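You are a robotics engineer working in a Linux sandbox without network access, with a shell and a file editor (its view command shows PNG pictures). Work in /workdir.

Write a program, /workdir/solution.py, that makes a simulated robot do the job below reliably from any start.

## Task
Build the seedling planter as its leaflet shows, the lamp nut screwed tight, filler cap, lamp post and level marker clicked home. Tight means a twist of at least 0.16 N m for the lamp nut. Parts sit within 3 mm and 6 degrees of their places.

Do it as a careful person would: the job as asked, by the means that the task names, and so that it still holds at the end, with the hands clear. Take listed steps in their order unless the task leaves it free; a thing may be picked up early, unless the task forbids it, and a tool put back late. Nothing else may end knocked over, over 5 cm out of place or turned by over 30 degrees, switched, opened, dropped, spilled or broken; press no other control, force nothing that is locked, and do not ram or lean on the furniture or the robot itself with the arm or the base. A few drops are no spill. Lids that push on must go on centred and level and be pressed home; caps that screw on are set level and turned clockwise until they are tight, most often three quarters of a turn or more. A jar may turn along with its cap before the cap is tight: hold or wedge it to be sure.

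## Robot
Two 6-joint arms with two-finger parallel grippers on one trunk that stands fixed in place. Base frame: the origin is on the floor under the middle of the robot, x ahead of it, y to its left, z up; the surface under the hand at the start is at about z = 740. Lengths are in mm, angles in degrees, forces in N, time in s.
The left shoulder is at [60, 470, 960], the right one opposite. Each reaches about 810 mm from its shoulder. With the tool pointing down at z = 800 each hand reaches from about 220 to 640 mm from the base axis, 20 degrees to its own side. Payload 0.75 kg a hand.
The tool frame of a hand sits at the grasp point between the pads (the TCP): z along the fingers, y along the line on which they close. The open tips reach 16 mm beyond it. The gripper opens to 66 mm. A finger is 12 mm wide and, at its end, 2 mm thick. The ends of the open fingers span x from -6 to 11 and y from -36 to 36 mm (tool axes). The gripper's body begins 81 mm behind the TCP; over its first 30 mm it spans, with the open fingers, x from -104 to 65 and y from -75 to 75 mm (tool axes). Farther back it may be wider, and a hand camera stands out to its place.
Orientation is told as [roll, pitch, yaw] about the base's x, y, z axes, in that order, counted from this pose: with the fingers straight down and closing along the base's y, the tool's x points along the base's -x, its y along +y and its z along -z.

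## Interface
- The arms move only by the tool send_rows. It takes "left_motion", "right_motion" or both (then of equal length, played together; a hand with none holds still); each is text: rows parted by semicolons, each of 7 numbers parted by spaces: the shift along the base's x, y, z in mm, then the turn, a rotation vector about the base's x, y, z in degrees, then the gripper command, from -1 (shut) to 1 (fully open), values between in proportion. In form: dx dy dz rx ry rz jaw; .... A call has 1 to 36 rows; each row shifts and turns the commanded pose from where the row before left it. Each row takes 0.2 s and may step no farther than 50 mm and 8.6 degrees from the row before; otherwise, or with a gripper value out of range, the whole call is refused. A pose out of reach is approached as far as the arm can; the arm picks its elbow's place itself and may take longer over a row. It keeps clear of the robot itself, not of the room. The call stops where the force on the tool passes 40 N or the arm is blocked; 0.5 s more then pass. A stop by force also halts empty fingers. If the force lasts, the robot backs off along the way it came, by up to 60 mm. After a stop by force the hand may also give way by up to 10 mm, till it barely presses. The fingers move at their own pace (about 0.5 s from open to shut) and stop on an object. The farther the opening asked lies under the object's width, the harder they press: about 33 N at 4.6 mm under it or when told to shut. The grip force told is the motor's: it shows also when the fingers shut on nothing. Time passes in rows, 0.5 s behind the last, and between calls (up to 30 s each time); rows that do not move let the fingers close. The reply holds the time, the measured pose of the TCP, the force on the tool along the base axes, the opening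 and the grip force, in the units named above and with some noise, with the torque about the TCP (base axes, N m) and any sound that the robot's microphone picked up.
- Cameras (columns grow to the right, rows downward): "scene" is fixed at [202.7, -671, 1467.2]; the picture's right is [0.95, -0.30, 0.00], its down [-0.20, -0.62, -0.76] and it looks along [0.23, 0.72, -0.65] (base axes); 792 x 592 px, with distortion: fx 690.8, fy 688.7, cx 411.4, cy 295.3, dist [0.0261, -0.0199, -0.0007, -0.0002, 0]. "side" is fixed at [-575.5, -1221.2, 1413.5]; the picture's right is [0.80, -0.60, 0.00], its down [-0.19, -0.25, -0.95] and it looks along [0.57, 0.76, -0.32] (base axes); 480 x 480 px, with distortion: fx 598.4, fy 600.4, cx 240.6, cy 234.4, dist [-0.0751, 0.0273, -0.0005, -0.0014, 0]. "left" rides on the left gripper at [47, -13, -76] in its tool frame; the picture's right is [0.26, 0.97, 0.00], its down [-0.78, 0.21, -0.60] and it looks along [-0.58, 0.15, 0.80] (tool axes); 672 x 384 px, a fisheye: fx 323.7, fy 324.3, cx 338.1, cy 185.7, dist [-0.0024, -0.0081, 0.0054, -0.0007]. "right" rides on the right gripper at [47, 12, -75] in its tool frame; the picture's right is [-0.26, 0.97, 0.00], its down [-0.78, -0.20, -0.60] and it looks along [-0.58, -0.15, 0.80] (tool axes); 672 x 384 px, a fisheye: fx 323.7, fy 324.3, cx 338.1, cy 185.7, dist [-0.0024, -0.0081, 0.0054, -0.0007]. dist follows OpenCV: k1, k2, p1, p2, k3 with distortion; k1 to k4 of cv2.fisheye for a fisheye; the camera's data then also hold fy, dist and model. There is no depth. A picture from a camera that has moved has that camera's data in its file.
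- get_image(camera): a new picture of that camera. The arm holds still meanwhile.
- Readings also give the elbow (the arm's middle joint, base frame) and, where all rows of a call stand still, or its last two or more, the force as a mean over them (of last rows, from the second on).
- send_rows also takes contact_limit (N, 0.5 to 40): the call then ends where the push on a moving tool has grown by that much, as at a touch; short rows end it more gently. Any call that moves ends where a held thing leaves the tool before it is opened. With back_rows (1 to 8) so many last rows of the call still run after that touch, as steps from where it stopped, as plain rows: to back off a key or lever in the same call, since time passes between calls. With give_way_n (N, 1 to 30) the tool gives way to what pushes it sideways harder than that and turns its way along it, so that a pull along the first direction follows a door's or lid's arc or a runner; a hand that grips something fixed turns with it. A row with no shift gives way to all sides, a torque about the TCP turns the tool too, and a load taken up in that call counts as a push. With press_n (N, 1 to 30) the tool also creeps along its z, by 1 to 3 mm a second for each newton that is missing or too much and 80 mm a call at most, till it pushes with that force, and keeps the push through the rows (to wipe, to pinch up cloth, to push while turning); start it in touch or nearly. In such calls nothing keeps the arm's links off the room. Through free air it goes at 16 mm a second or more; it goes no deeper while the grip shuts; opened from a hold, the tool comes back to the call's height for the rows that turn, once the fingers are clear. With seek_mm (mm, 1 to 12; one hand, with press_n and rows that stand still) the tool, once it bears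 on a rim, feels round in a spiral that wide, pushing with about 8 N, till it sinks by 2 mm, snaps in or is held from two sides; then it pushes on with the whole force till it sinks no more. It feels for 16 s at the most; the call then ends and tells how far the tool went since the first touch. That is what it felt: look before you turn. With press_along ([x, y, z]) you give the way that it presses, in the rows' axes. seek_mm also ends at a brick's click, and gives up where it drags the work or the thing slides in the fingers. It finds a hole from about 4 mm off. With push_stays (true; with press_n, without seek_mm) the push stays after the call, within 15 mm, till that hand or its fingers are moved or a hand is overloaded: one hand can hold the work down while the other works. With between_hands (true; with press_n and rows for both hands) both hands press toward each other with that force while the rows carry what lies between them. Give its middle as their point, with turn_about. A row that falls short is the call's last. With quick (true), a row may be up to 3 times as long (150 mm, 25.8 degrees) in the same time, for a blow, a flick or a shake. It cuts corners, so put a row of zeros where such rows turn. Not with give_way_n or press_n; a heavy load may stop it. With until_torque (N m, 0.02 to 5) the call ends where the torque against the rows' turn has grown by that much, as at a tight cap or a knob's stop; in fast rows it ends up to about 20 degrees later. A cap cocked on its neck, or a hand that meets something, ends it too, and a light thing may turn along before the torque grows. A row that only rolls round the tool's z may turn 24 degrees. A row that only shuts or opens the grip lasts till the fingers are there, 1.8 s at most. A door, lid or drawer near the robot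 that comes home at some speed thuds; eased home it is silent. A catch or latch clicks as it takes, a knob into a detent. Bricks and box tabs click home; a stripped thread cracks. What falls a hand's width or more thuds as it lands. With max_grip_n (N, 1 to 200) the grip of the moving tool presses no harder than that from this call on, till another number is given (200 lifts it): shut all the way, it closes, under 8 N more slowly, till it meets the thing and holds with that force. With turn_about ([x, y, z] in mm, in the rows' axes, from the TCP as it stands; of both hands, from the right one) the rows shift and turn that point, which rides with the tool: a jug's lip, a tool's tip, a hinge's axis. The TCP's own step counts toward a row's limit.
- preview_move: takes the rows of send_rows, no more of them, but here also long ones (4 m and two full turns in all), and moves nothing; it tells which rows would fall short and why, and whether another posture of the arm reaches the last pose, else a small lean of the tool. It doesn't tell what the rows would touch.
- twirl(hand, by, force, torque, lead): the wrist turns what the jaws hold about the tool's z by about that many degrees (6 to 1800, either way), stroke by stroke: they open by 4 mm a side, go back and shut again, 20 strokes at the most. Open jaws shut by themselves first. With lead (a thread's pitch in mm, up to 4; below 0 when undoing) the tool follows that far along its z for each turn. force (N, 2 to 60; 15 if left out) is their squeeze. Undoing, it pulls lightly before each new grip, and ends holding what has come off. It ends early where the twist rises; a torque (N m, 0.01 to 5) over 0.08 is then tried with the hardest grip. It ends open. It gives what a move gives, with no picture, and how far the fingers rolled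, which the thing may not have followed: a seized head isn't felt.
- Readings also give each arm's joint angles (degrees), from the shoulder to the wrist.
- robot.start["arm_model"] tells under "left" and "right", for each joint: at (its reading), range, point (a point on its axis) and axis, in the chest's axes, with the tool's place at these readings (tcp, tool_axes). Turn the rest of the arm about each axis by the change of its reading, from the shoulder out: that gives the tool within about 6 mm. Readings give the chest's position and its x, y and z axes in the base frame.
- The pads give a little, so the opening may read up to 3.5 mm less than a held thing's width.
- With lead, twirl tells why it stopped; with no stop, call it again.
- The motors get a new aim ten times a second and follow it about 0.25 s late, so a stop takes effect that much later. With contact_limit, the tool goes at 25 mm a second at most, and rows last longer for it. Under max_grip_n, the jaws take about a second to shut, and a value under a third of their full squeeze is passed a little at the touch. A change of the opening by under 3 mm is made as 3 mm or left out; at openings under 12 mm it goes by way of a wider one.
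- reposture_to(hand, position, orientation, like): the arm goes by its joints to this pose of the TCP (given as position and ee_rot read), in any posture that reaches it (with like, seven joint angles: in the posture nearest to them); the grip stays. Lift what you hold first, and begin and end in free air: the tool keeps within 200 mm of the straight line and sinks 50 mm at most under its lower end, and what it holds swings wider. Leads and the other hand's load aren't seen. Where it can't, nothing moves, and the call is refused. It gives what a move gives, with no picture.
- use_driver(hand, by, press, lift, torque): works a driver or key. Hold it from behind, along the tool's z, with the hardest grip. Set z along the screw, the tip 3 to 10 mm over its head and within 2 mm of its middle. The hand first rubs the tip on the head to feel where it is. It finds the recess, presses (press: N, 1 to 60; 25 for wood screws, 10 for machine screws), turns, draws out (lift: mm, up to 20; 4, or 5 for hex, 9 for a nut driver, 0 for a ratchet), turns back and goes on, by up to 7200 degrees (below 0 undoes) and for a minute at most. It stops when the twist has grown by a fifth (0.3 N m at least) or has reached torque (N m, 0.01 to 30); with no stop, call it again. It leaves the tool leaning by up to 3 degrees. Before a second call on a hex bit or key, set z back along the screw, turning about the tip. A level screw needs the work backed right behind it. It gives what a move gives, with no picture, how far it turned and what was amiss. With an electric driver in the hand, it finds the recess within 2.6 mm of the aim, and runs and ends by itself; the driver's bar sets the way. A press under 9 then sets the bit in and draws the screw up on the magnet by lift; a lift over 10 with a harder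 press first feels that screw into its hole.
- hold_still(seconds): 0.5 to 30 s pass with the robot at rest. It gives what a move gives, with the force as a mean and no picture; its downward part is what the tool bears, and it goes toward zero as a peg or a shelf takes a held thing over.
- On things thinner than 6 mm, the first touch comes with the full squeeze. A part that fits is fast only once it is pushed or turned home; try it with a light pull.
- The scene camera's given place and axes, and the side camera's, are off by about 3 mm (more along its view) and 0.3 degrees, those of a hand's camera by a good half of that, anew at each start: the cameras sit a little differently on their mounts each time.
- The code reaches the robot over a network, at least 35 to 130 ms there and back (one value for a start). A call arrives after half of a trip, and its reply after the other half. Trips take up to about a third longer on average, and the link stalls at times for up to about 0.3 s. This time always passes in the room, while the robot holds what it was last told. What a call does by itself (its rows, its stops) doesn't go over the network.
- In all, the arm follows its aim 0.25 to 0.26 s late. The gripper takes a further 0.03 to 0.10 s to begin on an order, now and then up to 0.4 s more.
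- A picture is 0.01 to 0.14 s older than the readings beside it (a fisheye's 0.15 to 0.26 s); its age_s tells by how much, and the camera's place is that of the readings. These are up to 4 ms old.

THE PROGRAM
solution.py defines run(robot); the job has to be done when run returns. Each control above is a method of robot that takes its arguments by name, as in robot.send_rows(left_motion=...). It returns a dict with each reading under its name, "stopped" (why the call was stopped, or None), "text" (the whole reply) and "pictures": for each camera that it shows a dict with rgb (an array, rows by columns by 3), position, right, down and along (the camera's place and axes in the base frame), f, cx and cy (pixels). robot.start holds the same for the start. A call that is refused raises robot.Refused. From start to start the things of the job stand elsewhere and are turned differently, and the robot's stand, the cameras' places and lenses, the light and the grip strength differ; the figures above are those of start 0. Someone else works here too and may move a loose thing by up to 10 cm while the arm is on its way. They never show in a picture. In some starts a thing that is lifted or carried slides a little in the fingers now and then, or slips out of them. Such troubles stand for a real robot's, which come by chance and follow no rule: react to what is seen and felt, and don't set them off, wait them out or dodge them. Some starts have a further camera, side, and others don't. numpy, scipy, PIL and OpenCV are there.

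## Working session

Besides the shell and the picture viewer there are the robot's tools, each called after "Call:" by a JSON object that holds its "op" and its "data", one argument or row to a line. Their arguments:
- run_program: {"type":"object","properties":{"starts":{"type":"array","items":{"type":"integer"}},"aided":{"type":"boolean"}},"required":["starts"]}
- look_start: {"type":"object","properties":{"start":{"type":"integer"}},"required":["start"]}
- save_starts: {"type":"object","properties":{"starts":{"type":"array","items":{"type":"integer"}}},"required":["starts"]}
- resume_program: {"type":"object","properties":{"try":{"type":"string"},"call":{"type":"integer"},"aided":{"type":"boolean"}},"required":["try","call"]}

Start 0 reads:
time_s: 0.0
left_position: [357.5, 217.4, 1049.5]
left_ee_rot: [0.5, 0.5, -0.1]
left_contact_force: [0.5, 1.2, -0.5]
left_ft_torque: [0.01, -0.02, 0.0]
left_finger_gap: 66.1
left_grip_force: 0.1
left_joint angles: [40.3, 6.4, 0.0, 84.0, 0.0, 90.4, 40.2]
left_elbow: [131.1, 409.9, 1251.1]
right_position: [282.5, -64.7, 1048.4]
right_ee_rot: [-0.7, 0.4, 0.0]
right_contact_force: [0.2, 0.3, 0.4]
right_ft_torque: [0.02, -0.02, -0.03]
right_finger_gap: 66.1
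right_grip_force: 0.1
right_joint angles: [61.2, 21.9, 0.0, 62.0, 0.0, 96.9, 61.2]
right_elbow: [140.2, -324.2, 1216.0]
chest position: [-0.1, -0.1, 959.9]
chest axes: [[1.0, 0.0, 0.0], [0.0, 1.0, 0.0], [0.0, 0.0, 1.0]]
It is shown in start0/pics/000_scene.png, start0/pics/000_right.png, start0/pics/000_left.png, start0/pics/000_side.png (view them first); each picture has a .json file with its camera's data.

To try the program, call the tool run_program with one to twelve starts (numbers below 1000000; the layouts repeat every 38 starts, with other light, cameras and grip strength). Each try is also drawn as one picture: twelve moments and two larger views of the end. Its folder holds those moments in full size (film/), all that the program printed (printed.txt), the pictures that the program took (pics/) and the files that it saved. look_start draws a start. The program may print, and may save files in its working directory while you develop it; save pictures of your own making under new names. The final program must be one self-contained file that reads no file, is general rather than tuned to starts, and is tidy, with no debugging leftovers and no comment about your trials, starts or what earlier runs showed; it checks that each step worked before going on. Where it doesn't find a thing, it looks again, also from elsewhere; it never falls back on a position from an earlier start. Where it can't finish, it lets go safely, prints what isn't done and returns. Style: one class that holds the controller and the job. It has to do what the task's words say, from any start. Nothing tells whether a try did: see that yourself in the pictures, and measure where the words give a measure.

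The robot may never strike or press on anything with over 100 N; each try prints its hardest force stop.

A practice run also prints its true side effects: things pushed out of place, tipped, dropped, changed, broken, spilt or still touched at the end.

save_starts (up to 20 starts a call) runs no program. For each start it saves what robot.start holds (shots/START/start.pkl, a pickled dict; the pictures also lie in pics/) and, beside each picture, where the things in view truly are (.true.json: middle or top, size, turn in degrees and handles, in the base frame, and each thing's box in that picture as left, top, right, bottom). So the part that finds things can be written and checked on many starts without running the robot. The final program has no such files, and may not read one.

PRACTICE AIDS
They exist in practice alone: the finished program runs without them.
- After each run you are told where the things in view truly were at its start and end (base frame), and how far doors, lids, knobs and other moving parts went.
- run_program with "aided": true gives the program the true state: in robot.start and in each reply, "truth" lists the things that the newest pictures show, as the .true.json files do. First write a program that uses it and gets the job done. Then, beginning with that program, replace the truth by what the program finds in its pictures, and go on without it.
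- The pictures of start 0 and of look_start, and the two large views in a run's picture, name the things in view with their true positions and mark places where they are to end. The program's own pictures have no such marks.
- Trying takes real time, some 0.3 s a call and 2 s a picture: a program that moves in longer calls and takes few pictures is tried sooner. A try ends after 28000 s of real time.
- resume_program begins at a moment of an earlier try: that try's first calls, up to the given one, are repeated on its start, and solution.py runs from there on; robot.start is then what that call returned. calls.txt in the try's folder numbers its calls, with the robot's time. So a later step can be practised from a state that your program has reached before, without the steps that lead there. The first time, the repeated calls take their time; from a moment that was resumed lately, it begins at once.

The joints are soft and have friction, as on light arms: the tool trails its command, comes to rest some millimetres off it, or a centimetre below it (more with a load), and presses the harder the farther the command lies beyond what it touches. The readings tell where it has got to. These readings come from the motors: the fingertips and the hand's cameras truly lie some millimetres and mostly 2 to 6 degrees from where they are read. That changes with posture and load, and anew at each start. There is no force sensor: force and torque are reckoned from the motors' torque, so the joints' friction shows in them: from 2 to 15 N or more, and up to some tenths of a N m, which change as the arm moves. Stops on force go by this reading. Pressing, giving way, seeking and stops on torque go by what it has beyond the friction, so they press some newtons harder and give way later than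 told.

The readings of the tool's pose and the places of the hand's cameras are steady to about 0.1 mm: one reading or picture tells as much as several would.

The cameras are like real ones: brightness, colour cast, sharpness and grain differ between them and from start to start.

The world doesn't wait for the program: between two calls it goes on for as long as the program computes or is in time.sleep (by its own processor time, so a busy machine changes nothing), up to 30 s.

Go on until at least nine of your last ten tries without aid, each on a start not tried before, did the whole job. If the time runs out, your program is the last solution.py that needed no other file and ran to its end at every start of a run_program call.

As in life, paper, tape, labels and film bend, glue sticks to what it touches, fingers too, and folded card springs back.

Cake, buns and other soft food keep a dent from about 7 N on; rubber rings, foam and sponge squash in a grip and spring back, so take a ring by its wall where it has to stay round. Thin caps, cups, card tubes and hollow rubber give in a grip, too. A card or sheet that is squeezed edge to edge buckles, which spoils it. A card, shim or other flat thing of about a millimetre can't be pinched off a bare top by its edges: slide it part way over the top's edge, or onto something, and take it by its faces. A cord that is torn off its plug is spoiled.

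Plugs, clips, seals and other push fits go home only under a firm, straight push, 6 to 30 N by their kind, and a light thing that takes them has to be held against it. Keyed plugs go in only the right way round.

```bash
cd /workdir; ls -laR . | head -50; cat start0/pics/*.json; nproc; free -g; python3 -c "import cv2, scipy, numpy, sys; print(cv2.__version__, scipy.__version__, numpy.__version__, sys.version)"
```

```text
.:
total 16
drwxr-xr-x  4 agent agent 4096 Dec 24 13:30 .
drwxr-xr-x 22 root  root  4096 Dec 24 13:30 ..
drwxr-xr-x  2 agent agent 4096 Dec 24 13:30 pics
drwxr-xr-x  3 agent agent 4096 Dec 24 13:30 start0

./pics:
total 8
drwxr-xr-x 2 agent agent 4096 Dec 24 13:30 .
drwxr-xr-x 4 agent agent 4096 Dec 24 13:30 ..

./start0:
total 12
drwxr-xr-x 3 agent agent 4096 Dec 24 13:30 .
drwxr-xr-x 4 agent agent 4096 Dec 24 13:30 ..
drwxr-xr-x 2 agent agent 4096 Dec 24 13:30 pics

./start0/pics:
total 1556
drwxr-xr-x 2 agent agent   4096 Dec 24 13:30 .
drwxr-xr-x 3 agent agent   4096 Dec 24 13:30 ..
-rw-r--r-- 1 agent agent    274 Jan  1  1970 000_left.json
-rw-r--r-- 1 agent agent 308728 Jan  1  1970 000_left.png
-rw-r--r-- 1 agent agent    275 Jan  1  1970 000_right.json
-rw-r--r-- 1 agent agent 405372 Jan  1  1970 000_right.png
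-rw-r--r-- 1 agent agent    275 Jan  1  1970 000_scene.json
-rw-r--r-- 1 agent agent 551042 Jan  1  1970 000_scene.png
-rw-r--r-- 1 agent agent    279 Jan  1  1970 000_side.json
-rw-r--r-- 1 agent agent 296803 Jan  1  1970 000_side.png
{"position": [311.5, 204.7, 1125.3], "right": [-0.2542, 0.9671, 0.0107], "down": [0.7815, 0.1989, 0.5914], "along": [0.5698, 0.1586, -0.8063], "f": 323.7, "cx": 338.1, "cy": 185.7, "fy": 324.3, "dist": [-0.0024, -0.0081, 0.0054, -0.0007], "model": "fisheye", "age_s": 0.219}{"position": [235.5, -50.4, 1124.2], "right": [0.2556, 0.9667, -0.0145], "down": [0.7796, -0.1973, 0.5944], "along": [0.5717, -0.1633, -0.8041], "f": 323.7, "cx": 338.1, "cy": 185.7, "fy": 324.3, "dist": [-0.0024, -0.0081, 0.0054, -0.0007], "model": "fisheye", "age_s": 0.24}{"position": [202.7, -671.0, 1467.2], "right": [0.954, -0.2999, 0.0], "down": [-0.1952, -0.6211, -0.759], "along": [0.2276, 0.7241, -0.6511], "f": 690.8, "cx": 411.4, "cy": 295.3, "fy": 688.7, "dist": [0.0261, -0.0199, -0.0007, -0.0002, 0], "model": "radial", "age_s": 0.079}{"position": [-575.5, -1221.2, 1413.5], "right": [0.7976, -0.6031, 0.0], "down": [-0.1904, -0.2518, -0.9488], "along": [0.5723, 0.7568, -0.3157], "f": 598.4, "cx": 240.6, "cy": 234.4, "fy": 600.4, "dist": [-0.0751, 0.0273, -0.0005, -0.0014, 0], "model": "radial", "age_s": 0.089}2
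               total        used        free      shared  buff/cache   available
Mem:               3           0           3           0           0           3
Swap:              0           0           0
4.12.0 1.16.1 2.3.5 3.13.15 (main, Aug  5 2026, 12:25:43) [GCC 15.3.0]
```

View /workdir/start0/pics/000_scene.png

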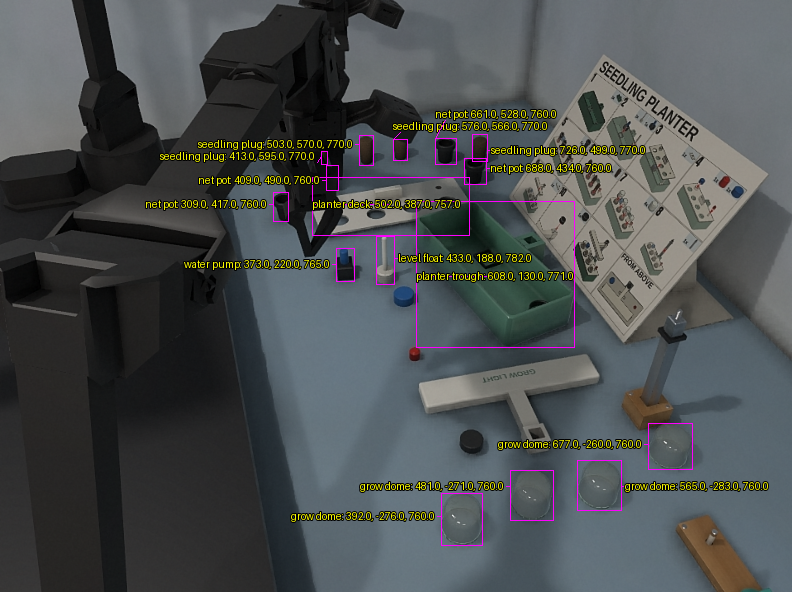

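View /workdir/start0/pics/000_right.png

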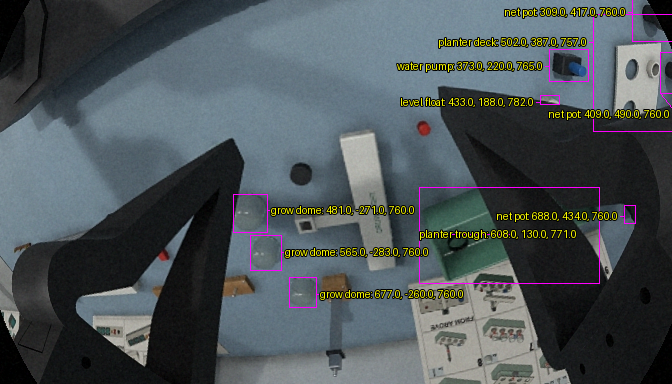

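View /workdir/start0/pics/000_left.png

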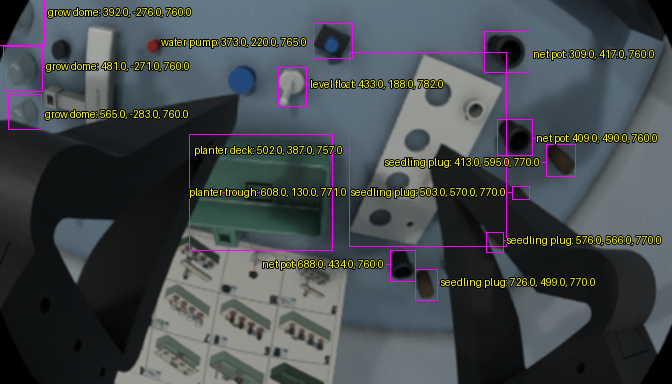

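View /workdir/start0/pics/000_side.png

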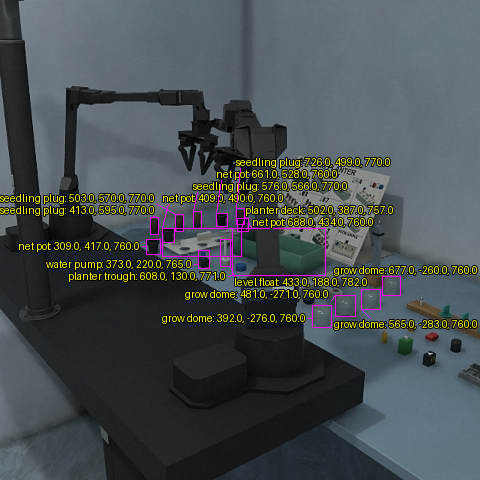

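Call:
{"op": "save_starts", "data": {
  "starts": [0,1,2,3,4,5,6,7,8,9,10,11,12,13,14,15,16,17,18,19]
}}

```text
shots/0: start.pkl, pics/000_scene.true.json, pics/000_right.true.json, pics/000_left.true.json, pics/000_side.true.json
shots/1: start.pkl, pics/000_scene.true.json, pics/000_right.true.json, pics/000_left.true.json, pics/000_side.true.json
shots/2: start.pkl, pics/000_scene.true.json, pics/000_right.true.json, pics/000_left.true.json, pics/000_side.true.json
shots/3: start.pkl, pics/000_scene.true.json, pics/000_right.true.json, pics/000_left.true.json, pics/000_side.true.json
shots/4: start.pkl, pics/000_scene.true.json, pics/000_right.true.json, pics/000_left.true.json, pics/000_side.true.json
shots/5: start.pkl, pics/000_scene.true.json, pics/000_right.true.json, pics/000_left.true.json, pics/000_side.true.json
shots/6: start.pkl, pics/000_scene.true.json, pics/000_right.true.json, pics/000_left.true.json, pics/000_side.true.json
shots/7: start.pkl, pics/000_scene.true.json, pics/000_right.true.json, pics/000_left.true.json, pics/000_side.true.json
shots/8: start.pkl, pics/000_scene.true.json, pics/000_right.true.json, pics/000_left.true.json, pics/000_side.true.json
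shots/9: start.pkl, pics/000_scene.true.json, pics/000_right.true.json, pics/000_left.true.json, pics/000_side.true.json
shots/10: start.pkl, pics/000_scene.true.json, pics/000_right.true.json, pics/000_left.true.json, pics/000_side.true.json
shots/11: start.pkl, pics/000_scene.true.json, pics/000_right.true.json, pics/000_left.true.json, pics/000_side.true.json
shots/12: start.pkl, pics/000_scene.true.json, pics/000_right.true.json, pics/000_left.true.json, pics/000_side.true.json
shots/13: start.pkl, pics/000_scene.true.json, pics/000_right.true.json, pics/000_left.true.json, pics/000_side.true.json
shots/14: start.pkl, pics/000_scene.true.json, pics/000_right.true.json, pics/000_left.true.json, pics/000_side.true.json
shots/15: start.pkl, pics/000_scene.true.json, pics/000_right.true.json, pics/000_left.true.json, pics/000_side.true.json
shots/16: start.pkl, pics/000_scene.true.json, pics/000_right.true.json, pics/000_left.true.json, pics/000_side.true.json
shots/17: start.pkl, pics/000_scene.true.json, pics/000_right.true.json, pics/000_left.true.json, pics/000_side.true.json
shots/18: start.pkl, pics/000_scene.true.json, pics/000_right.true.json, pics/000_left.true.json, pics/000_side.true.json
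shots/19: start.pkl, pics/000_scene.true.json, pics/000_right.true.json, pics/000_left.true.json, pics/000_side.true.json
```

```bash
cd /workdir; ls -R shots/0 shots/1; cat shots/0/pics/000_scene.true.json; echo; python3 -c "
import pickle
d=pickle.load(open('shots/0/start.pkl','rb'))
for k,v in d.items():
    if k=='pictures':
        for c,p in v.items(): print(c,{a:(b.shape if hasattr(b,'shape') and b.ndim>1 else b) for a,b in p.items()})
    else: print(k,repr(v))
"
```

```text
shots/0:
pics
start.pkl

shots/0/pics:
000_left.json
000_left.png
000_left.true.json
000_right.json
000_right.png
000_right.true.json
000_scene.json
000_scene.png
000_scene.true.json
000_side.json
000_side.png
000_side.true.json

shots/1:
pics
start.pkl

shots/1/pics:
000_left.json
000_left.png
000_left.true.json
000_right.json
000_right.png
000_right.true.json
000_scene.json
000_scene.png
000_scene.true.json
000_side.json
000_side.png
000_side.true.json
{"time_s": 0.0, "things": [{"name": "planter trough", "centre": [608.0, 130.0, 771.0], "size": [290.0, 156.0, 62.0], "yaw": -80.0, "tilt": 0, "foot_top_z": [740.0, 802.0], "box": [416, 201, 574, 347]}, {"name": "water pump", "centre": [373.0, 220.0, 765.0], "size": [34.0, 26.0, 50.0], "yaw": -100.0, "tilt": 0, "foot_top_z": [740.0, 790.0], "box": [336, 248, 354, 281]}, {"name": "level float", "centre": [433.0, 188.0, 782.0], "size": [30.0, 30.0, 85.0], "yaw": -119.0, "tilt": 0, "foot_top_z": [740.0, 825.0], "box": [376, 236, 394, 284]}, {"name": "planter deck", "centre": [502.0, 387.0, 757.0], "size": [290.0, 118.0, 34.0], "yaw": 0.0, "tilt": 0, "foot_top_z": [740.0, 774.0], "box": [312, 177, 469, 235]}, {"name": "net pot", "centre": [309.0, 417.0, 760.0], "size": [41.0, 41.0, 41.0], "yaw": -121.0, "tilt": 0, "foot_top_z": [740.0, 781.0], "box":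 [273, 192, 288, 221]}, {"name": "seedling plug", "centre": [413.0, 595.0, 770.0], "size": [29.0, 29.0, 61.0], "yaw": -114.0, "tilt": 0, "foot_top_z": [740.0, 801.0], "box": [321, 151, 327, 164]}, {"name": "grow dome", "centre": [392.0, -276.0, 760.0], "size": [47.0, 47.0, 41.0], "yaw": -123.0, "tilt": 0, "foot_top_z": [740.0, 781.0], "box": [441, 493, 482, 545]}, {"name": "net pot", "centre": [409.0, 490.0, 760.0], "size": [41.0, 41.0, 41.0], "yaw": -102.0, "tilt": 0, "foot_top_z": [740.0, 781.0], "box": [326, 165, 338, 190]}, {"name": "seedling plug", "centre": [503.0, 570.0, 770.0], "size": [29.0, 29.0, 61.0], "yaw": -21.0, "tilt": 0, "foot_top_z": [740.0, 801.0], "box": [359, 135, 373, 165]}, {"name": "grow dome", "centre": [481.0, -271.0, 760.0], "size": [47.0, 47.0, 41.0], "yaw": -57.0, "tilt": 0, "foot_top_z": [740.0, 781.0], "box": [510, 470, 553, 520]}, {"name": "net pot", "centre": [688.0, 434.0, 760.0], "size": [41.0, 41.0, 41.0], "yaw": -91.0, "tilt": 0, "foot_top_z": [740.0, 781.0], "box": [464, 158, 486, 184]}, {"name": "seedling plug", "centre": [576.0, 566.0, 770.0], "size": [29.0, 29.0, 61.0], "yaw": -17.0, "tilt": 0, "foot_top_z": [740.0, 801.0], "box": [393, 139, 407, 160]}, {"name": "grow dome", "centre": [565.0, -283.0, 760.0], "size": [47.0, 47.0, 41.0], "yaw": -75.0, "tilt": 0, "foot_top_z": [740.0, 781.0], "box": [577, 460, 621, 510]}, {"name": "net pot", "centre": [661.0, 528.0, 760.0], "size": [41.0, 41.0, 41.0], "yaw": -103.0, "tilt": 0, "foot_top_z": [740.0, 781.0], "box": [435, 138, 456, 164]}, {"name": "seedling plug", "centre": [726.0, 499.0, 770.0], "size": [29.0, 29.0, 61.0], "yaw": 96.0, "tilt": 0, "foot_top_z": [740.0, 801.0], "box": [472, 134, 487, 161]}, {"name": "grow dome", "centre": [677.0, -260.0, 760.0], "size": [47.0, 47.0, 41.0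], "yaw": -84.0, "tilt": 0, "foot_top_z": [740.0, 781.0], "box": [648, 423, 692, 469]}]}
stopped None
text 'time_s: 0.0\nleft_position: [357.5, 217.4, 1049.5]\nleft_ee_rot: [0.5, 0.5, -0.1]\nleft_contact_force: [0.5, 1.2, -0.5]\nleft_ft_torque: [0.01, -0.02, 0.0]\nleft_finger_gap: 66.1\nleft_grip_force: 0.1\nleft_joint angles: [40.3, 6.4, 0.0, 84.0, 0.0, 90.4, 40.2]\nleft_elbow: [131.1, 409.9, 1251.1]\nright_position: [282.5, -64.7, 1048.4]\nright_ee_rot: [-0.7, 0.4, 0.0]\nright_contact_force: [0.2, 0.3, 0.4]\nright_ft_torque: [0.02, -0.02, -0.03]\nright_finger_gap: 66.1\nright_grip_force: 0.1\nright_joint angles: [61.2, 21.9, 0.0, 62.0, 0.0, 96.9, 61.2]\nright_elbow: [140.2, -324.2, 1216.0]\nchest position: [-0.1, -0.1, 959.9]\nchest axes: [[1.0, 0.0, 0.0], [0.0, 1.0, 0.0], [0.0, 0.0, 1.0]]'
time_s 0.0
left_position [357.5, 217.4, 1049.5]
left_ee_rot [0.5, 0.5, -0.1]
left_contact_force [0.5, 1.2, -0.5]
left_ft_torque [0.01, -0.02, 0.0]
left_finger_gap 66.1
left_grip_force 0.1
left_joint angles [40.3, 6.4, 0.0, 84.0, 0.0, 90.4, 40.2]
left_elbow [131.1, 409.9, 1251.1]
right_position [282.5, -64.7, 1048.4]
right_ee_rot [-0.7, 0.4, 0.0]
right_contact_force [0.2, 0.3, 0.4]
right_ft_torque [0.02, -0.02, -0.03]
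right_finger_gap 66.1
right_grip_force 0.1
right_joint angles [61.2, 21.9, 0.0, 62.0, 0.0, 96.9, 61.2]
right_elbow [140.2, -324.2, 1216.0]
chest position [-0.1, -0.1, 959.9]
chest axes [[1.0, 0.0, 0.0], [0.0, 1.0, 0.0], [0.0, 0.0, 1.0]]
scene {'position': array([ 202.7, -671. , 1467.2]), 'right': array([ 0.954 , -0.2999,  0.    ]), 'down': array([-0.1952, -0.6211, -0.759 ]), 'along': array([ 0.2276,  0.7241, -0.6511]), 'f': 690.8, 'cx': 411.4, 'cy': 295.3, 'fy': 688.7, 'dist': array([ 0.0261, -0.0199, -0.0007, -0.0002,  0.    ]), 'model': 'radial', 'age_s': 0.079, 'rgb': (592, 792, 3)}
right {'position': array([ 235.5,  -50.4, 1124.2]), 'right': array([ 0.2556,  0.9667, -0.0145]), 'down': array([ 0.7796, -0.1973,  0.5944]), 'along': array([ 0.5717, -0.1633, -0.8041]), 'f': 323.7, 'cx': 338.1, 'cy': 185.7, 'fy': 324.3, 'dist': array([-0.0024, -0.0081,  0.0054, -0.0007]), 'model': 'fisheye', 'age_s': 0.24, 'rgb': (384, 672, 3)}
left {'position': array([ 311.5,  204.7, 1125.3]), 'right': array([-0.2542,  0.9671,  0.0107]), 'down': array([0.7815, 0.1989, 0.5914]), 'along': array([ 0.5698,  0.1586, -0.8063]), 'f': 323.7, 'cx': 338.1, 'cy': 185.7, 'fy': 324.3, 'dist': array([-0.0024, -0.0081,  0.0054, -0.0007]), 'model': 'fisheye', 'age_s': 0.219, 'rgb': (384, 672, 3)}
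side {'position': array([ -575.5, -1221.2,  1413.5]), 'right': array([ 0.7976, -0.6031,  0.    ]), 'down': array([-0.1904, -0.2518, -0.9488]), 'along': array([ 0.5723,  0.7568, -0.3157]), 'f': 598.4, 'cx': 240.6, 'cy': 234.4, 'fy': 600.4, 'dist': array([-0.0751,  0.0273, -0.0005, -0.0014,  0.    ]), 'model': 'radial', 'age_s': 0.089, 'rgb': (480, 480, 3)}
arm_model {'left': {'at': [40.33, 6.44, 0.0, 83.97, -0.02, 90.36, 40.19], 'range': [[-175.0, 175.0], [-104.0, 70.0], [0.0, 0.0], [2.0, 178.0], [-175.0, 175.0], [-105.0, 126.0], [-175.0, 175.0]], 'point': [[60.0, 470.0, -48.0], [60.0, 470.0, 0.0], [60.0, 470.0, 0.0], [130.8, 409.9, 291.4], [283.2, 280.5, 290.0], [359.5, 215.7, 289.3], [358.4, 216.7, 184.5]], 'axis': [[0.0, 0.0, -1.0], [0.6472, 0.7623, 0.0], [0.0, 0.0, 0.0], [0.6472, 0.7623, 0.0], [-0.7623, 0.6472, 0.0072], [0.6472, 0.7623, 0.0003], [0.0101, -0.0089, 0.9999]], 'slides': [False, False, False, False, False, False, False], 'tcp': [357.5, 217.5, 89.5], 'tool_axes': [[-1.0, 0.0017, 0.0093], [0.0017, 1.0, 0.0089], [-0.0093, 0.0089, -0.9999]]}, 'right': {'at': [61.24, 21.89, 0.0, 62.01, 0.01, 96.95, 61.15], 'range': [[-175.0, 175.0], [-104.0, 70.0], [0.0, 0.0], [2.0, 178.0], [-175.0, 175.0], [-105.0, 126.0], [-175.0, 175.0]], 'point': [[60.0, -470.0, -48.1], [60.0, -470.0, 0.0], [60.0, -470.0, 0.0], [140.4, -323.5, 256.2], [236.1, -149.2, 277.4], [283.9, -62.0, 288.1], [283.1, -63.3, 183.3]], 'axis': [[0.0, 0.0, 1.0], [-0.8767, 0.4811, 0.0], [0.0, 0.0, 0.0], [-0.8767, 0.4811, 0.0], [0.4784, 0.8717, 0.1063], [-0.8767, 0.4811, 0.0002], [-0.0072, -0.0128, -0.9999]], 'slides': [False, False, False, False, False, False, False], 'tcp': [282.5, -64.6, 88.4], 'tool_axes': [[-1.0, -0.0008, 0.0065], [-0.0009, 0.9999, -0.0128], [-0.0064, -0.0128, -0.9999]]}}
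```

Call:
{"op": "save_starts", "data": {
  "starts": [20,21,22,23,24,25,26,27,28,29,30,31,32,33,34,35,36,37]
}}

```text
shots/20: start.pkl, pics/000_scene.true.json, pics/000_right.true.json, pics/000_left.true.json, pics/000_side.true.json
shots/21: start.pkl, pics/000_scene.true.json, pics/000_right.true.json, pics/000_left.true.json, pics/000_side.true.json
shots/22: start.pkl, pics/000_scene.true.json, pics/000_right.true.json, pics/000_left.true.json, pics/000_side.true.json
shots/23: start.pkl, pics/000_scene.true.json, pics/000_right.true.json, pics/000_left.true.json, pics/000_side.true.json
shots/24: start.pkl, pics/000_scene.true.json, pics/000_right.true.json, pics/000_left.true.json, pics/000_side.true.json
shots/25: start.pkl, pics/000_scene.true.json, pics/000_right.true.json, pics/000_left.true.json, pics/000_side.true.json
shots/26: start.pkl, pics/000_scene.true.json, pics/000_right.true.json, pics/000_left.true.json, pics/000_side.true.json
shots/27: start.pkl, pics/000_scene.true.json, pics/000_right.true.json, pics/000_left.true.json, pics/000_side.true.json
shots/28: start.pkl, pics/000_scene.true.json, pics/000_right.true.json, pics/000_left.true.json, pics/000_side.true.json
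shots/29: start.pkl, pics/000_scene.true.json, pics/000_right.true.json, pics/000_left.true.json, pics/000_side.true.json
shots/30: start.pkl, pics/000_scene.true.json, pics/000_right.true.json, pics/000_left.true.json, pics/000_side.true.json
shots/31: start.pkl, pics/000_scene.true.json, pics/000_right.true.json, pics/000_left.true.json, pics/000_side.true.json
shots/32: start.pkl, pics/000_scene.true.json, pics/000_right.true.json, pics/000_left.true.json, pics/000_side.true.json
shots/33: start.pkl, pics/000_scene.true.json, pics/000_right.true.json, pics/000_left.true.json, pics/000_side.true.json
shots/34: start.pkl, pics/000_scene.true.json, pics/000_right.true.json, pics/000_left.true.json, pics/000_side.true.json
shots/35: start.pkl, pics/000_scene.true.json, pics/000_right.true.json, pics/000_left.true.json, pics/000_side.true.json
shots/36: start.pkl, pics/000_scene.true.json, pics/000_right.true.json, pics/000_left.true.json, pics/000_side.true.json
shots/37: start.pkl, pics/000_scene.true.json, pics/000_right.true.json, pics/000_left.true.json, pics/000_side.true.json
```

```bash
cd /workdir; mkdir -p v; python3 -c "
import cv2,numpy as np
for k in range(0,38,6):
    ims=[cv2.imread(f'shots/{i}/pics/000_scene.png') for i in range(k,min(k+6,38))]
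    print([i.shape for i in ims])
    ims=[cv2.resize(i,(792,592)) for i in ims]
    while len(ims)<6: ims.append(np.zeros_like(ims[0]))
    cv2.imwrite(f'v/sheet{k}.jpg',np.vstack([np.hstack(ims[:2]),np.hstack(ims[2:4]),np.hstack(ims[4:])]))
im=cv2.imread('shots/0/pics/000_scene.png')
cv2.imwrite('v/a.png',cv2.resize(im[40:350,490:792],None,fx=4,fy=4,interpolation=cv2.INTER_CUBIC))
"; ls shots/*/pics/000_side.png | wc -l
```

```text
[(592, 792, 3), (592, 792, 3), (592, 792, 3), (592, 792, 3), (592, 792, 3), (592, 792, 3)]
[(592, 792, 3), (592, 792, 3), (592, 792, 3), (592, 792, 3), (592, 792, 3), (592, 792, 3)]
[(592, 792, 3), (592, 792, 3), (592, 792, 3), (592, 792, 3), (592, 792, 3), (592, 792, 3)]
[(592, 792, 3), (592, 792, 3), (592, 792, 3), (592, 792, 3), (592, 792, 3), (592, 792, 3)]
[(592, 792, 3), (592, 792, 3), (592, 792, 3), (592, 792, 3), (592, 792, 3), (592, 792, 3)]
[(592, 792, 3), (592, 792, 3), (592, 792, 3), (592, 792, 3), (592, 792, 3), (592, 792, 3)]
[(592, 792, 3), (592, 792, 3)]
38
```

View /workdir/v/a.png

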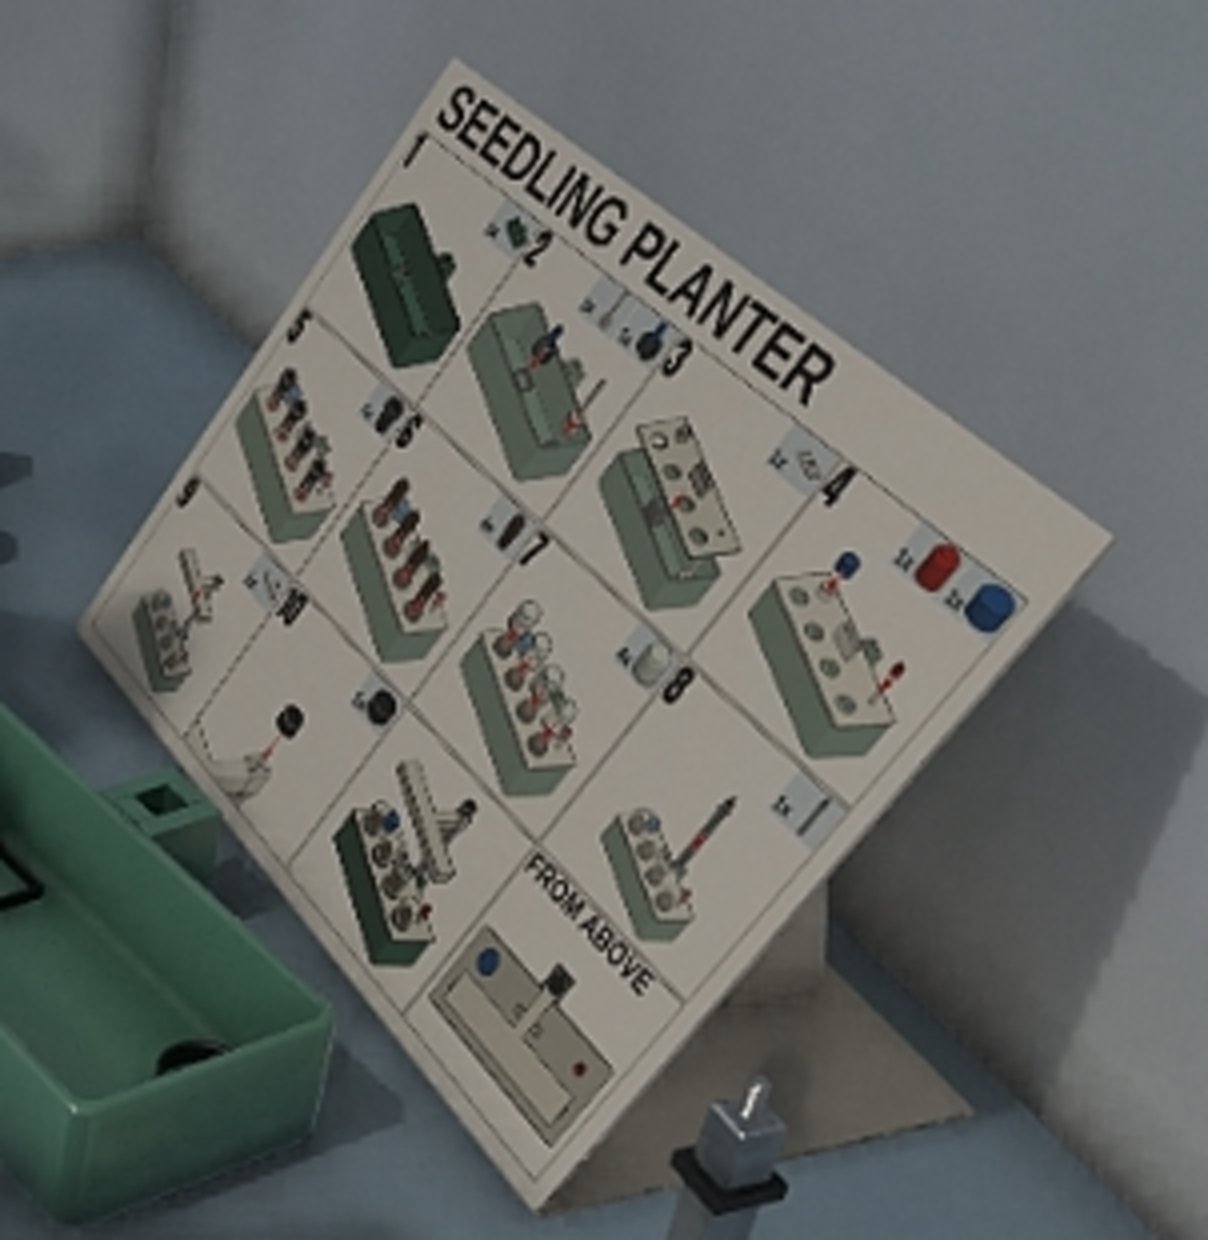

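View /workdir/v/sheet0.jpg

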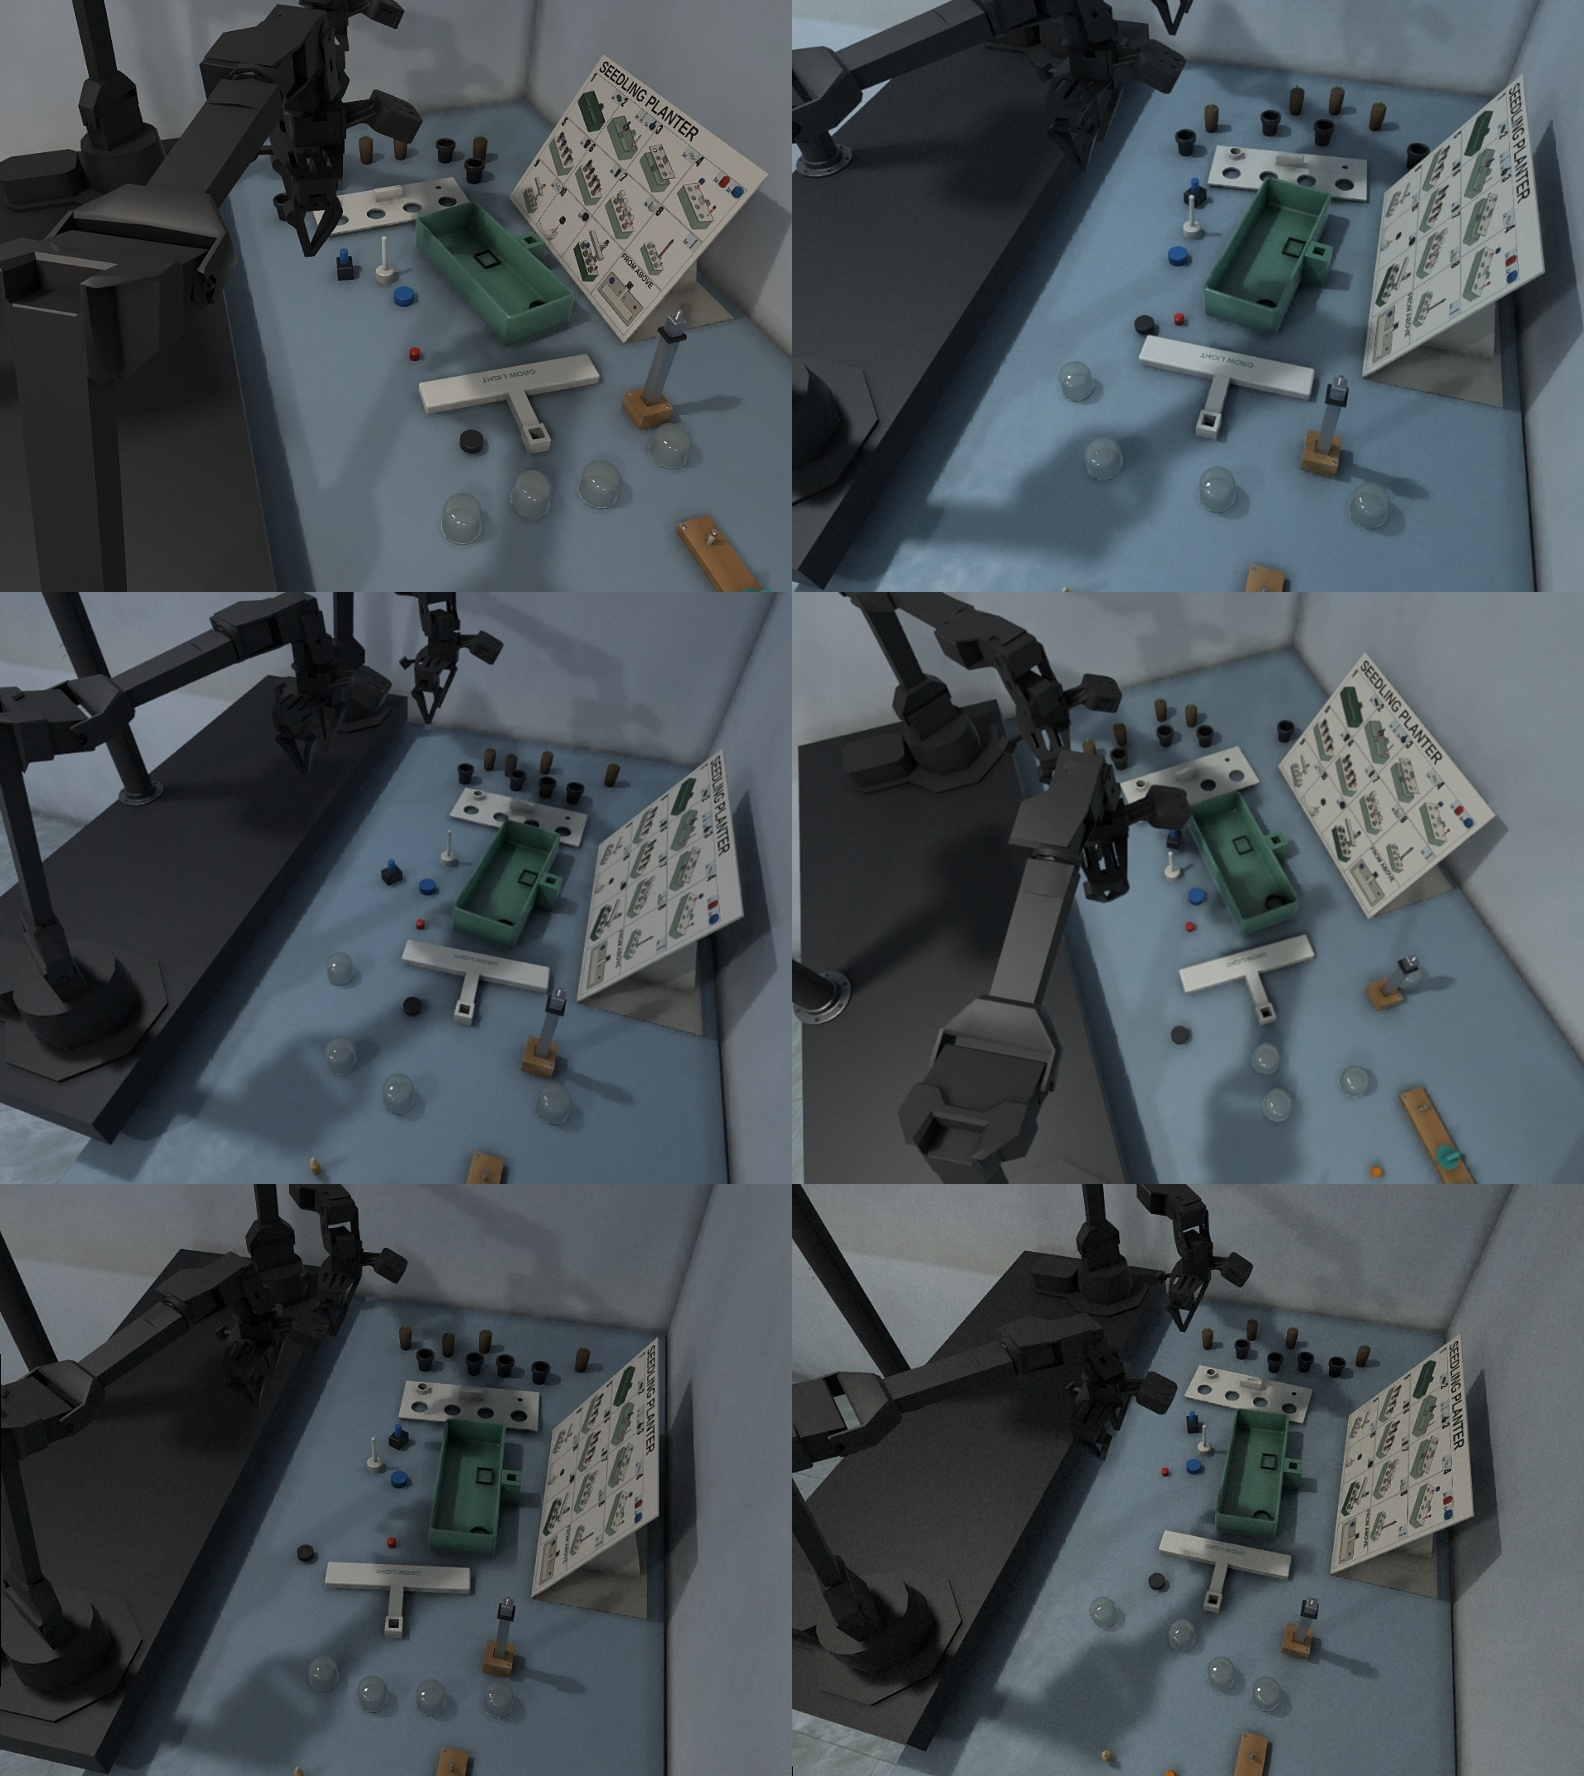

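```bash
cd /workdir; cat > v/stats.py <<'E'
import json,glob,pickle,numpy as np,collections
S=collections.defaultdict(list)
for i in range(38):
    seen={}
    for f in glob.glob(f'shots/{i}/pics/*.true.json'):
        for t in json.load(open(f))['things']:
            seen[(t['name'],tuple(t['centre']))]=t
    d=pickle.load(open(f'shots/{i}/start.pkl','rb'))
    p=d['pictures']['scene']
    print(i,len(seen),list(d['pictures']),np.round(p['position']),p['along'],p['f'],d['left_position'],d['right_position'],[(t['centre'],t['yaw']) for t in seen.values() if t['name'] in('planter trough','planter deck')])
    for t in seen.values(): S[t['name']].append(t['centre']+[t['yaw']]+t['size']+t['foot_top_z'])
for k,v in S.items():
    v=np.array(v);print(k,len(v),v.min(0),v.max(0))
E
python3 v/stats.py
```

```text
0 16 ['scene', 'right', 'left', 'side'] [ 203. -671. 1467.] [ 0.2276  0.7241 -0.6511] 690.8 [357.5, 217.4, 1049.5] [282.5, -64.7, 1048.4] [([608.0, 130.0, 771.0], -80.0), ([502.0, 387.0, 757.0], 0.0)]
1 16 ['scene', 'right', 'left', 'side'] [ 637. -734. 1536.] [-0.164   0.6461 -0.7454] 666.8 [361.3, 210.6, 1060.3] [337.9, -105.4, 1044.1] [([574.0, 36.0, 771.0], -99.0), ([548.0, 278.0, 757.0], 5.0)]
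2 16 ['scene', 'right', 'left', 'side'] [ 640. -756. 1526.] [-0.2251  0.6751 -0.7025] 563.1 [372.0, 192.6, 1031.7] [271.5, -100.8, 1080.8] [([585.0, 52.0, 771.0], -98.0), ([545.0, 294.0, 757.0], -4.0)]
3 16 ['scene', 'right', 'left', 'side'] [ 272. -489. 1715.] [ 0.1716  0.4656 -0.8682] 553.1 [262.8, 124.4, 1070.7] [278.3, -81.4, 1076.1] [([564.0, 49.0, 771.0], -88.0), ([526.0, 291.0, 757.0], 3.0)]
4 16 ['scene', 'right', 'left', 'side'] [ 686. -912. 1843.] [-0.1468  0.6544 -0.7417] 760.8 [318.4, 154.7, 1031.1] [271.1, -102.7, 1080.0] [([594.0, 49.0, 771.0], -85.0), ([538.0, 292.0, 757.0], 5.0)]
5 16 ['scene', 'right', 'left', 'side'] [ 616. -627. 1625.] [-0.1528  0.5806 -0.7997] 515.0 [360.6, 210.7, 996.9] [325.6, -139.1, 1003.4] [([561.0, 39.0, 771.0], -85.0), ([482.0, 283.0, 757.0], -3.0)]
6 16 ['scene', 'right', 'left', 'side'] [ 682. -613. 1634.] [-0.1989  0.5741 -0.7943] 524.5 [265.4, 117.9, 1086.7] [344.8, -80.7, 1024.4] [([596.0, 45.0, 771.0], -97.0), ([531.0, 302.0, 757.0], -1.0)]
7 16 ['scene', 'right', 'left', 'side'] [ 452. -838. 1504.] [ 0.0421  0.739  -0.6723] 685.5 [313.0, 165.5, 1064.5] [279.1, -79.7, 1081.5] [([553.0, 63.0, 771.0], -91.0), ([528.0, 297.0, 757.0], 2.0)]
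8 16 ['scene', 'right', 'left', 'side'] [ 399. -523. 1740.] [ 0.0866  0.4936 -0.8654] 565.6 [322.6, 146.4, 1020.4] [324.6, -142.3, 1049.2] [([577.0, 36.0, 771.0], -89.0), ([522.0, 275.0, 757.0], -6.0)]
9 16 ['scene', 'right', 'left', 'side'] [ -837. -1213.  2349.] [ 0.5461  0.5263 -0.6518] 809.0 [317.5, 155.9, 1060.0] [316.0, -158.9, 1032.0] [([573.0, 55.0, 771.0], -89.0), ([543.0, 297.0, 757.0], 3.0)]
10 16 ['scene', 'right', 'left', 'side'] [  42.  508. 1727.] [ 0.413  -0.4178 -0.8092] 617.4 [305.7, 179.2, 1068.0] [274.8, -92.7, 1071.3] [([594.0, 56.0, 771.0], -90.0), ([528.0, 299.0, 757.0], -2.0)]
11 16 ['scene', 'right', 'left', 'side'] [ 453. -852. 1422.] [ 0.1179  0.8029 -0.5843] 680.4 [262.6, 124.4, 1078.5] [324.7, -141.3, 1022.4] [([604.0, 57.0, 771.0], -95.0), ([555.0, 285.0, 757.0], 0.0)]
12 16 ['scene', 'right', 'left', 'side'] [ 636. -702. 1628.] [-0.1524  0.6061 -0.7807] 563.8 [311.3, 169.3, 1095.9] [312.2, -167.6, 1088.8] [([568.0, 30.0, 771.0], -82.0), ([545.0, 296.0, 757.0], 3.0)]
13 16 ['scene', 'right', 'left', 'side'] [ 746. -648. 1619.] [-0.2428  0.5588 -0.793 ] 530.6 [326.2, 139.5, 995.9] [316.7, -158.4, 1083.9] [([588.0, 31.0, 771.0], -97.0), ([554.0, 290.0, 757.0], 4.0)]
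14 16 ['scene', 'right', 'left', 'side'] [ 828.  489. 1753.] [-0.3403 -0.3681 -0.8653] 551.3 [375.2, 184.8, 995.1] [334.1, -117.4, 1036.4] [([555.0, 32.0, 771.0], -88.0), ([500.0, 262.0, 757.0], -2.0)]
15 16 ['scene', 'right', 'left', 'side'] [   56. -1013.  1622.] [ 0.3139  0.7373 -0.5982] 809.0 [333.4, 120.0, 1016.1] [275.8, -88.8, 1052.9] [([594.0, 30.0, 771.0], -87.0), ([476.0, 294.0, 757.0], -4.0)]
16 16 ['scene', 'right', 'left', 'side'] [ 624. -630. 1647.] [-0.1519  0.5709 -0.8068] 524.4 [322.4, 146.1, 1065.9] [268.2, -110.0, 1079.9] [([578.0, 41.0, 771.0], -79.0), ([555.0, 285.0, 757.0], 0.0)]
17 16 ['scene', 'right', 'left', 'side'] [ 130. -707. 1427.] [ 0.3352  0.6941 -0.6371] 664.2 [312.3, 167.6, 1071.0] [276.3, -87.6, 1075.8] [([545.0, 48.0, 771.0], -90.0), ([508.0, 275.0, 757.0], -1.0)]
18 16 ['scene', 'right', 'left', 'side'] [ 652. -761. 1935.] [-0.1328  0.5656 -0.8139] 703.8 [315.1, 162.9, 1081.1] [327.7, -134.8, 1028.3] [([577.0, 53.0, 771.0], -90.0), ([534.0, 297.0, 757.0], 3.0)]
19 16 ['scene', 'right', 'left', 'side'] [ 326. -855. 1971.] [ 0.0914  0.5948 -0.7986] 809.0 [369.8, 196.3, 1034.8] [279.9, -75.9, 1054.1] [([578.0, 39.0, 771.0], -92.0), ([533.0, 267.0, 757.0], 2.0)]
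20 16 ['scene', 'right', 'left', 'side'] [ 791. -996. 1712.] [-0.2313  0.7177 -0.6568] 789.1 [330.3, 128.6, 1030.6] [329.7, -130.4, 1044.9] [([580.0, 27.0, 771.0], -91.0), ([503.0, 284.0, 757.0], 6.0)]
21 16 ['scene', 'right', 'left', 'side'] [-123. -998. 2245.] [ 0.2989  0.552  -0.7784] 809.0 [439.8, 278.7, 987.4] [278.2, -82.4, 1058.8] [([558.0, 63.0, 771.0], -88.0), ([543.0, 297.0, 757.0], -2.0)]
22 16 ['scene', 'right', 'left', 'side'] [ 448. -627. 1738.] [ 0.0229  0.5318 -0.8466] 671.5 [369.4, 196.6, 1019.7] [319.0, -153.1, 1015.0] [([593.0, 48.0, 771.0], -93.0), ([550.0, 292.0, 757.0], 2.0)]
23 16 ['scene', 'right', 'left', 'side'] [ 171. -775. 1422.] [ 0.3652  0.696  -0.6182] 649.5 [327.1, 135.0, 1040.1] [333.9, -118.5, 1044.0] [([608.0, 51.0, 771.0], -97.0), ([632.0, 301.0, 757.0], 0.0)]
24 16 ['scene', 'right', 'left', 'side'] [ 269. -727. 1436.] [ 0.2943  0.6828 -0.6687] 609.2 [367.5, 200.3, 1007.5] [317.4, -156.8, 1052.0] [([600.0, 52.0, 771.0], -87.0), ([613.0, 291.0, 757.0], 0.0)]
25 16 ['scene', 'right', 'left', 'side'] [ 119. -939. 1850.] [ 0.2242  0.6416 -0.7335] 809.0 [312.9, 166.3, 1072.5] [382.7, -168.1, 986.6] [([583.0, 47.0, 771.0], -98.0), ([557.0, 292.0, 757.0], 1.0)]
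26 16 ['scene', 'right', 'left', 'side'] [ 258. -579. 1637.] [ 0.2278  0.5367 -0.8124] 677.8 [356.2, 218.8, 1054.3] [322.3, -147.8, 1043.7] [([571.0, 50.0, 771.0], -88.0), ([540.0, 278.0, 757.0], -1.0)]
27 16 ['scene', 'right', 'left', 'side'] [ 646. -508. 1706.] [-0.1531  0.5011 -0.8518] 518.0 [326.6, 137.5, 1060.6] [330.7, -125.9, 1027.2] [([571.0, 62.0, 771.0], -91.0), ([541.0, 293.0, 757.0], -4.0)]
28 16 ['scene', 'right', 'left', 'side'] [  721. -1065.  1667.] [-0.1703  0.7687 -0.6165] 809.0 [367.6, 200.7, 1045.9] [327.2, -133.9, 1011.9] [([569.0, 41.0, 771.0], -91.0), ([539.0, 279.0, 757.0], -5.0)]
29 16 ['scene', 'right', 'left', 'side'] [ 208. -514. 1716.] [ 0.2599  0.4682 -0.8445] 586.9 [315.2, 162.1, 1059.0] [277.9, -84.1, 1057.1] [([596.0, 40.0, 771.0], -84.0), ([531.0, 286.0, 757.0], 3.0)]
30 16 ['scene', 'right', 'left', 'side'] [ 714. -617. 1647.] [-0.2455  0.5338 -0.8092] 498.3 [363.3, 207.6, 999.5] [265.0, -117.6, 1075.0] [([570.0, 27.0, 771.0], -90.0), ([492.0, 277.0, 757.0], -7.0)]
31 16 ['scene', 'right', 'left', 'side'] [  757. -1059.  1618.] [-0.1911  0.7794 -0.5967] 809.0 [359.6, 213.6, 1026.7] [263.7, -121.4, 1069.5] [([584.0, 47.0, 771.0], -101.0), ([552.0, 291.0, 757.0], 2.0)]
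32 16 ['scene', 'right', 'left', 'side'] [ 566. -772. 1957.] [-0.0715  0.5615 -0.8244] 712.5 [267.1, 113.5, 1071.0] [376.0, -182.5, 990.2] [([567.0, 22.0, 771.0], -92.0), ([505.0, 274.0, 757.0], -4.0)]
33 16 ['scene', 'right', 'left', 'side'] [ 250. -615. 1622.] [ 0.1853  0.5646 -0.8043] 679.3 [350.6, 227.7, 1036.7] [278.9, -79.2, 1047.6] [([566.0, 63.0, 771.0], -89.0), ([551.0, 298.0, 757.0], 0.0)]
34 16 ['scene', 'right', 'left', 'side'] [ 763. -425. 1735.] [-0.2818  0.3695 -0.8855] 509.9 [319.9, 153.0, 1061.7] [329.0, -131.2, 1032.0] [([567.0, 60.0, 771.0], -87.0), ([522.0, 293.0, 757.0], -3.0)]
35 16 ['scene', 'right', 'left', 'side'] [ 745. -971. 1730.] [-0.181   0.7151 -0.6752] 783.3 [329.2, 132.4, 1051.2] [332.9, -119.4, 1013.8] [([611.0, 43.0, 771.0], -92.0), ([500.0, 284.0, 757.0], -6.0)]
36 16 ['scene', 'right', 'left', 'side'] [  520. -1494.  1864.] [-0.0398  0.8146 -0.5786] 809.0 [334.6, 117.5, 1023.9] [323.3, -144.7, 1065.6] [([571.0, 43.0, 771.0], -82.0), ([544.0, 279.0, 757.0], 2.0)]
37 16 ['scene', 'right', 'left', 'side'] [ 248. -753. 1468.] [ 0.2892  0.686  -0.6676] 660.6 [364.6, 204.4, 993.2] [279.4, -77.8, 1071.1] [([562.0, 53.0, 771.0], -95.0), ([515.0, 290.0, 757.0], 1.0)]
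planter trough 38 [ 545.   22.  771. -101.  290.  156.   62.  740.  802.] [611. 130. 771. -79. 290. 156.  62. 740. 802.]
water pump 38 [ 341.   14.  765. -128.   34.   26.   50.  740.  790.] [469. 220. 765. -53.  34.  26.  50. 740. 790.]
level float 38 [ 374.  -27.  782. -129.   30.   30.   85.  740.  825.] [485. 196. 782. -57.  30.  30.  85. 740. 825.]
planter deck 38 [476. 262. 757.  -7. 290. 118.  34. 740. 774.] [632. 387. 757.   6. 290. 118.  34. 740. 774.]
net pot 152 [ 301.  273.  760. -129.   41.   41.   41.  740.  781.] [784. 528. 760. -54.  41.  41.  41. 740. 781.]
seedling plug 152 [ 298.  341.  770. -129.   29.   29.   61.  740.  801.] [797. 595. 770.  96.  29.  29.  61. 740. 801.]
grow dome 152 [ 304. -420.  760. -130.   47.   47.   41.  740.  781.] [ 790. -230.  760.  -52.   47.   47.   41.  740.  781.]
```

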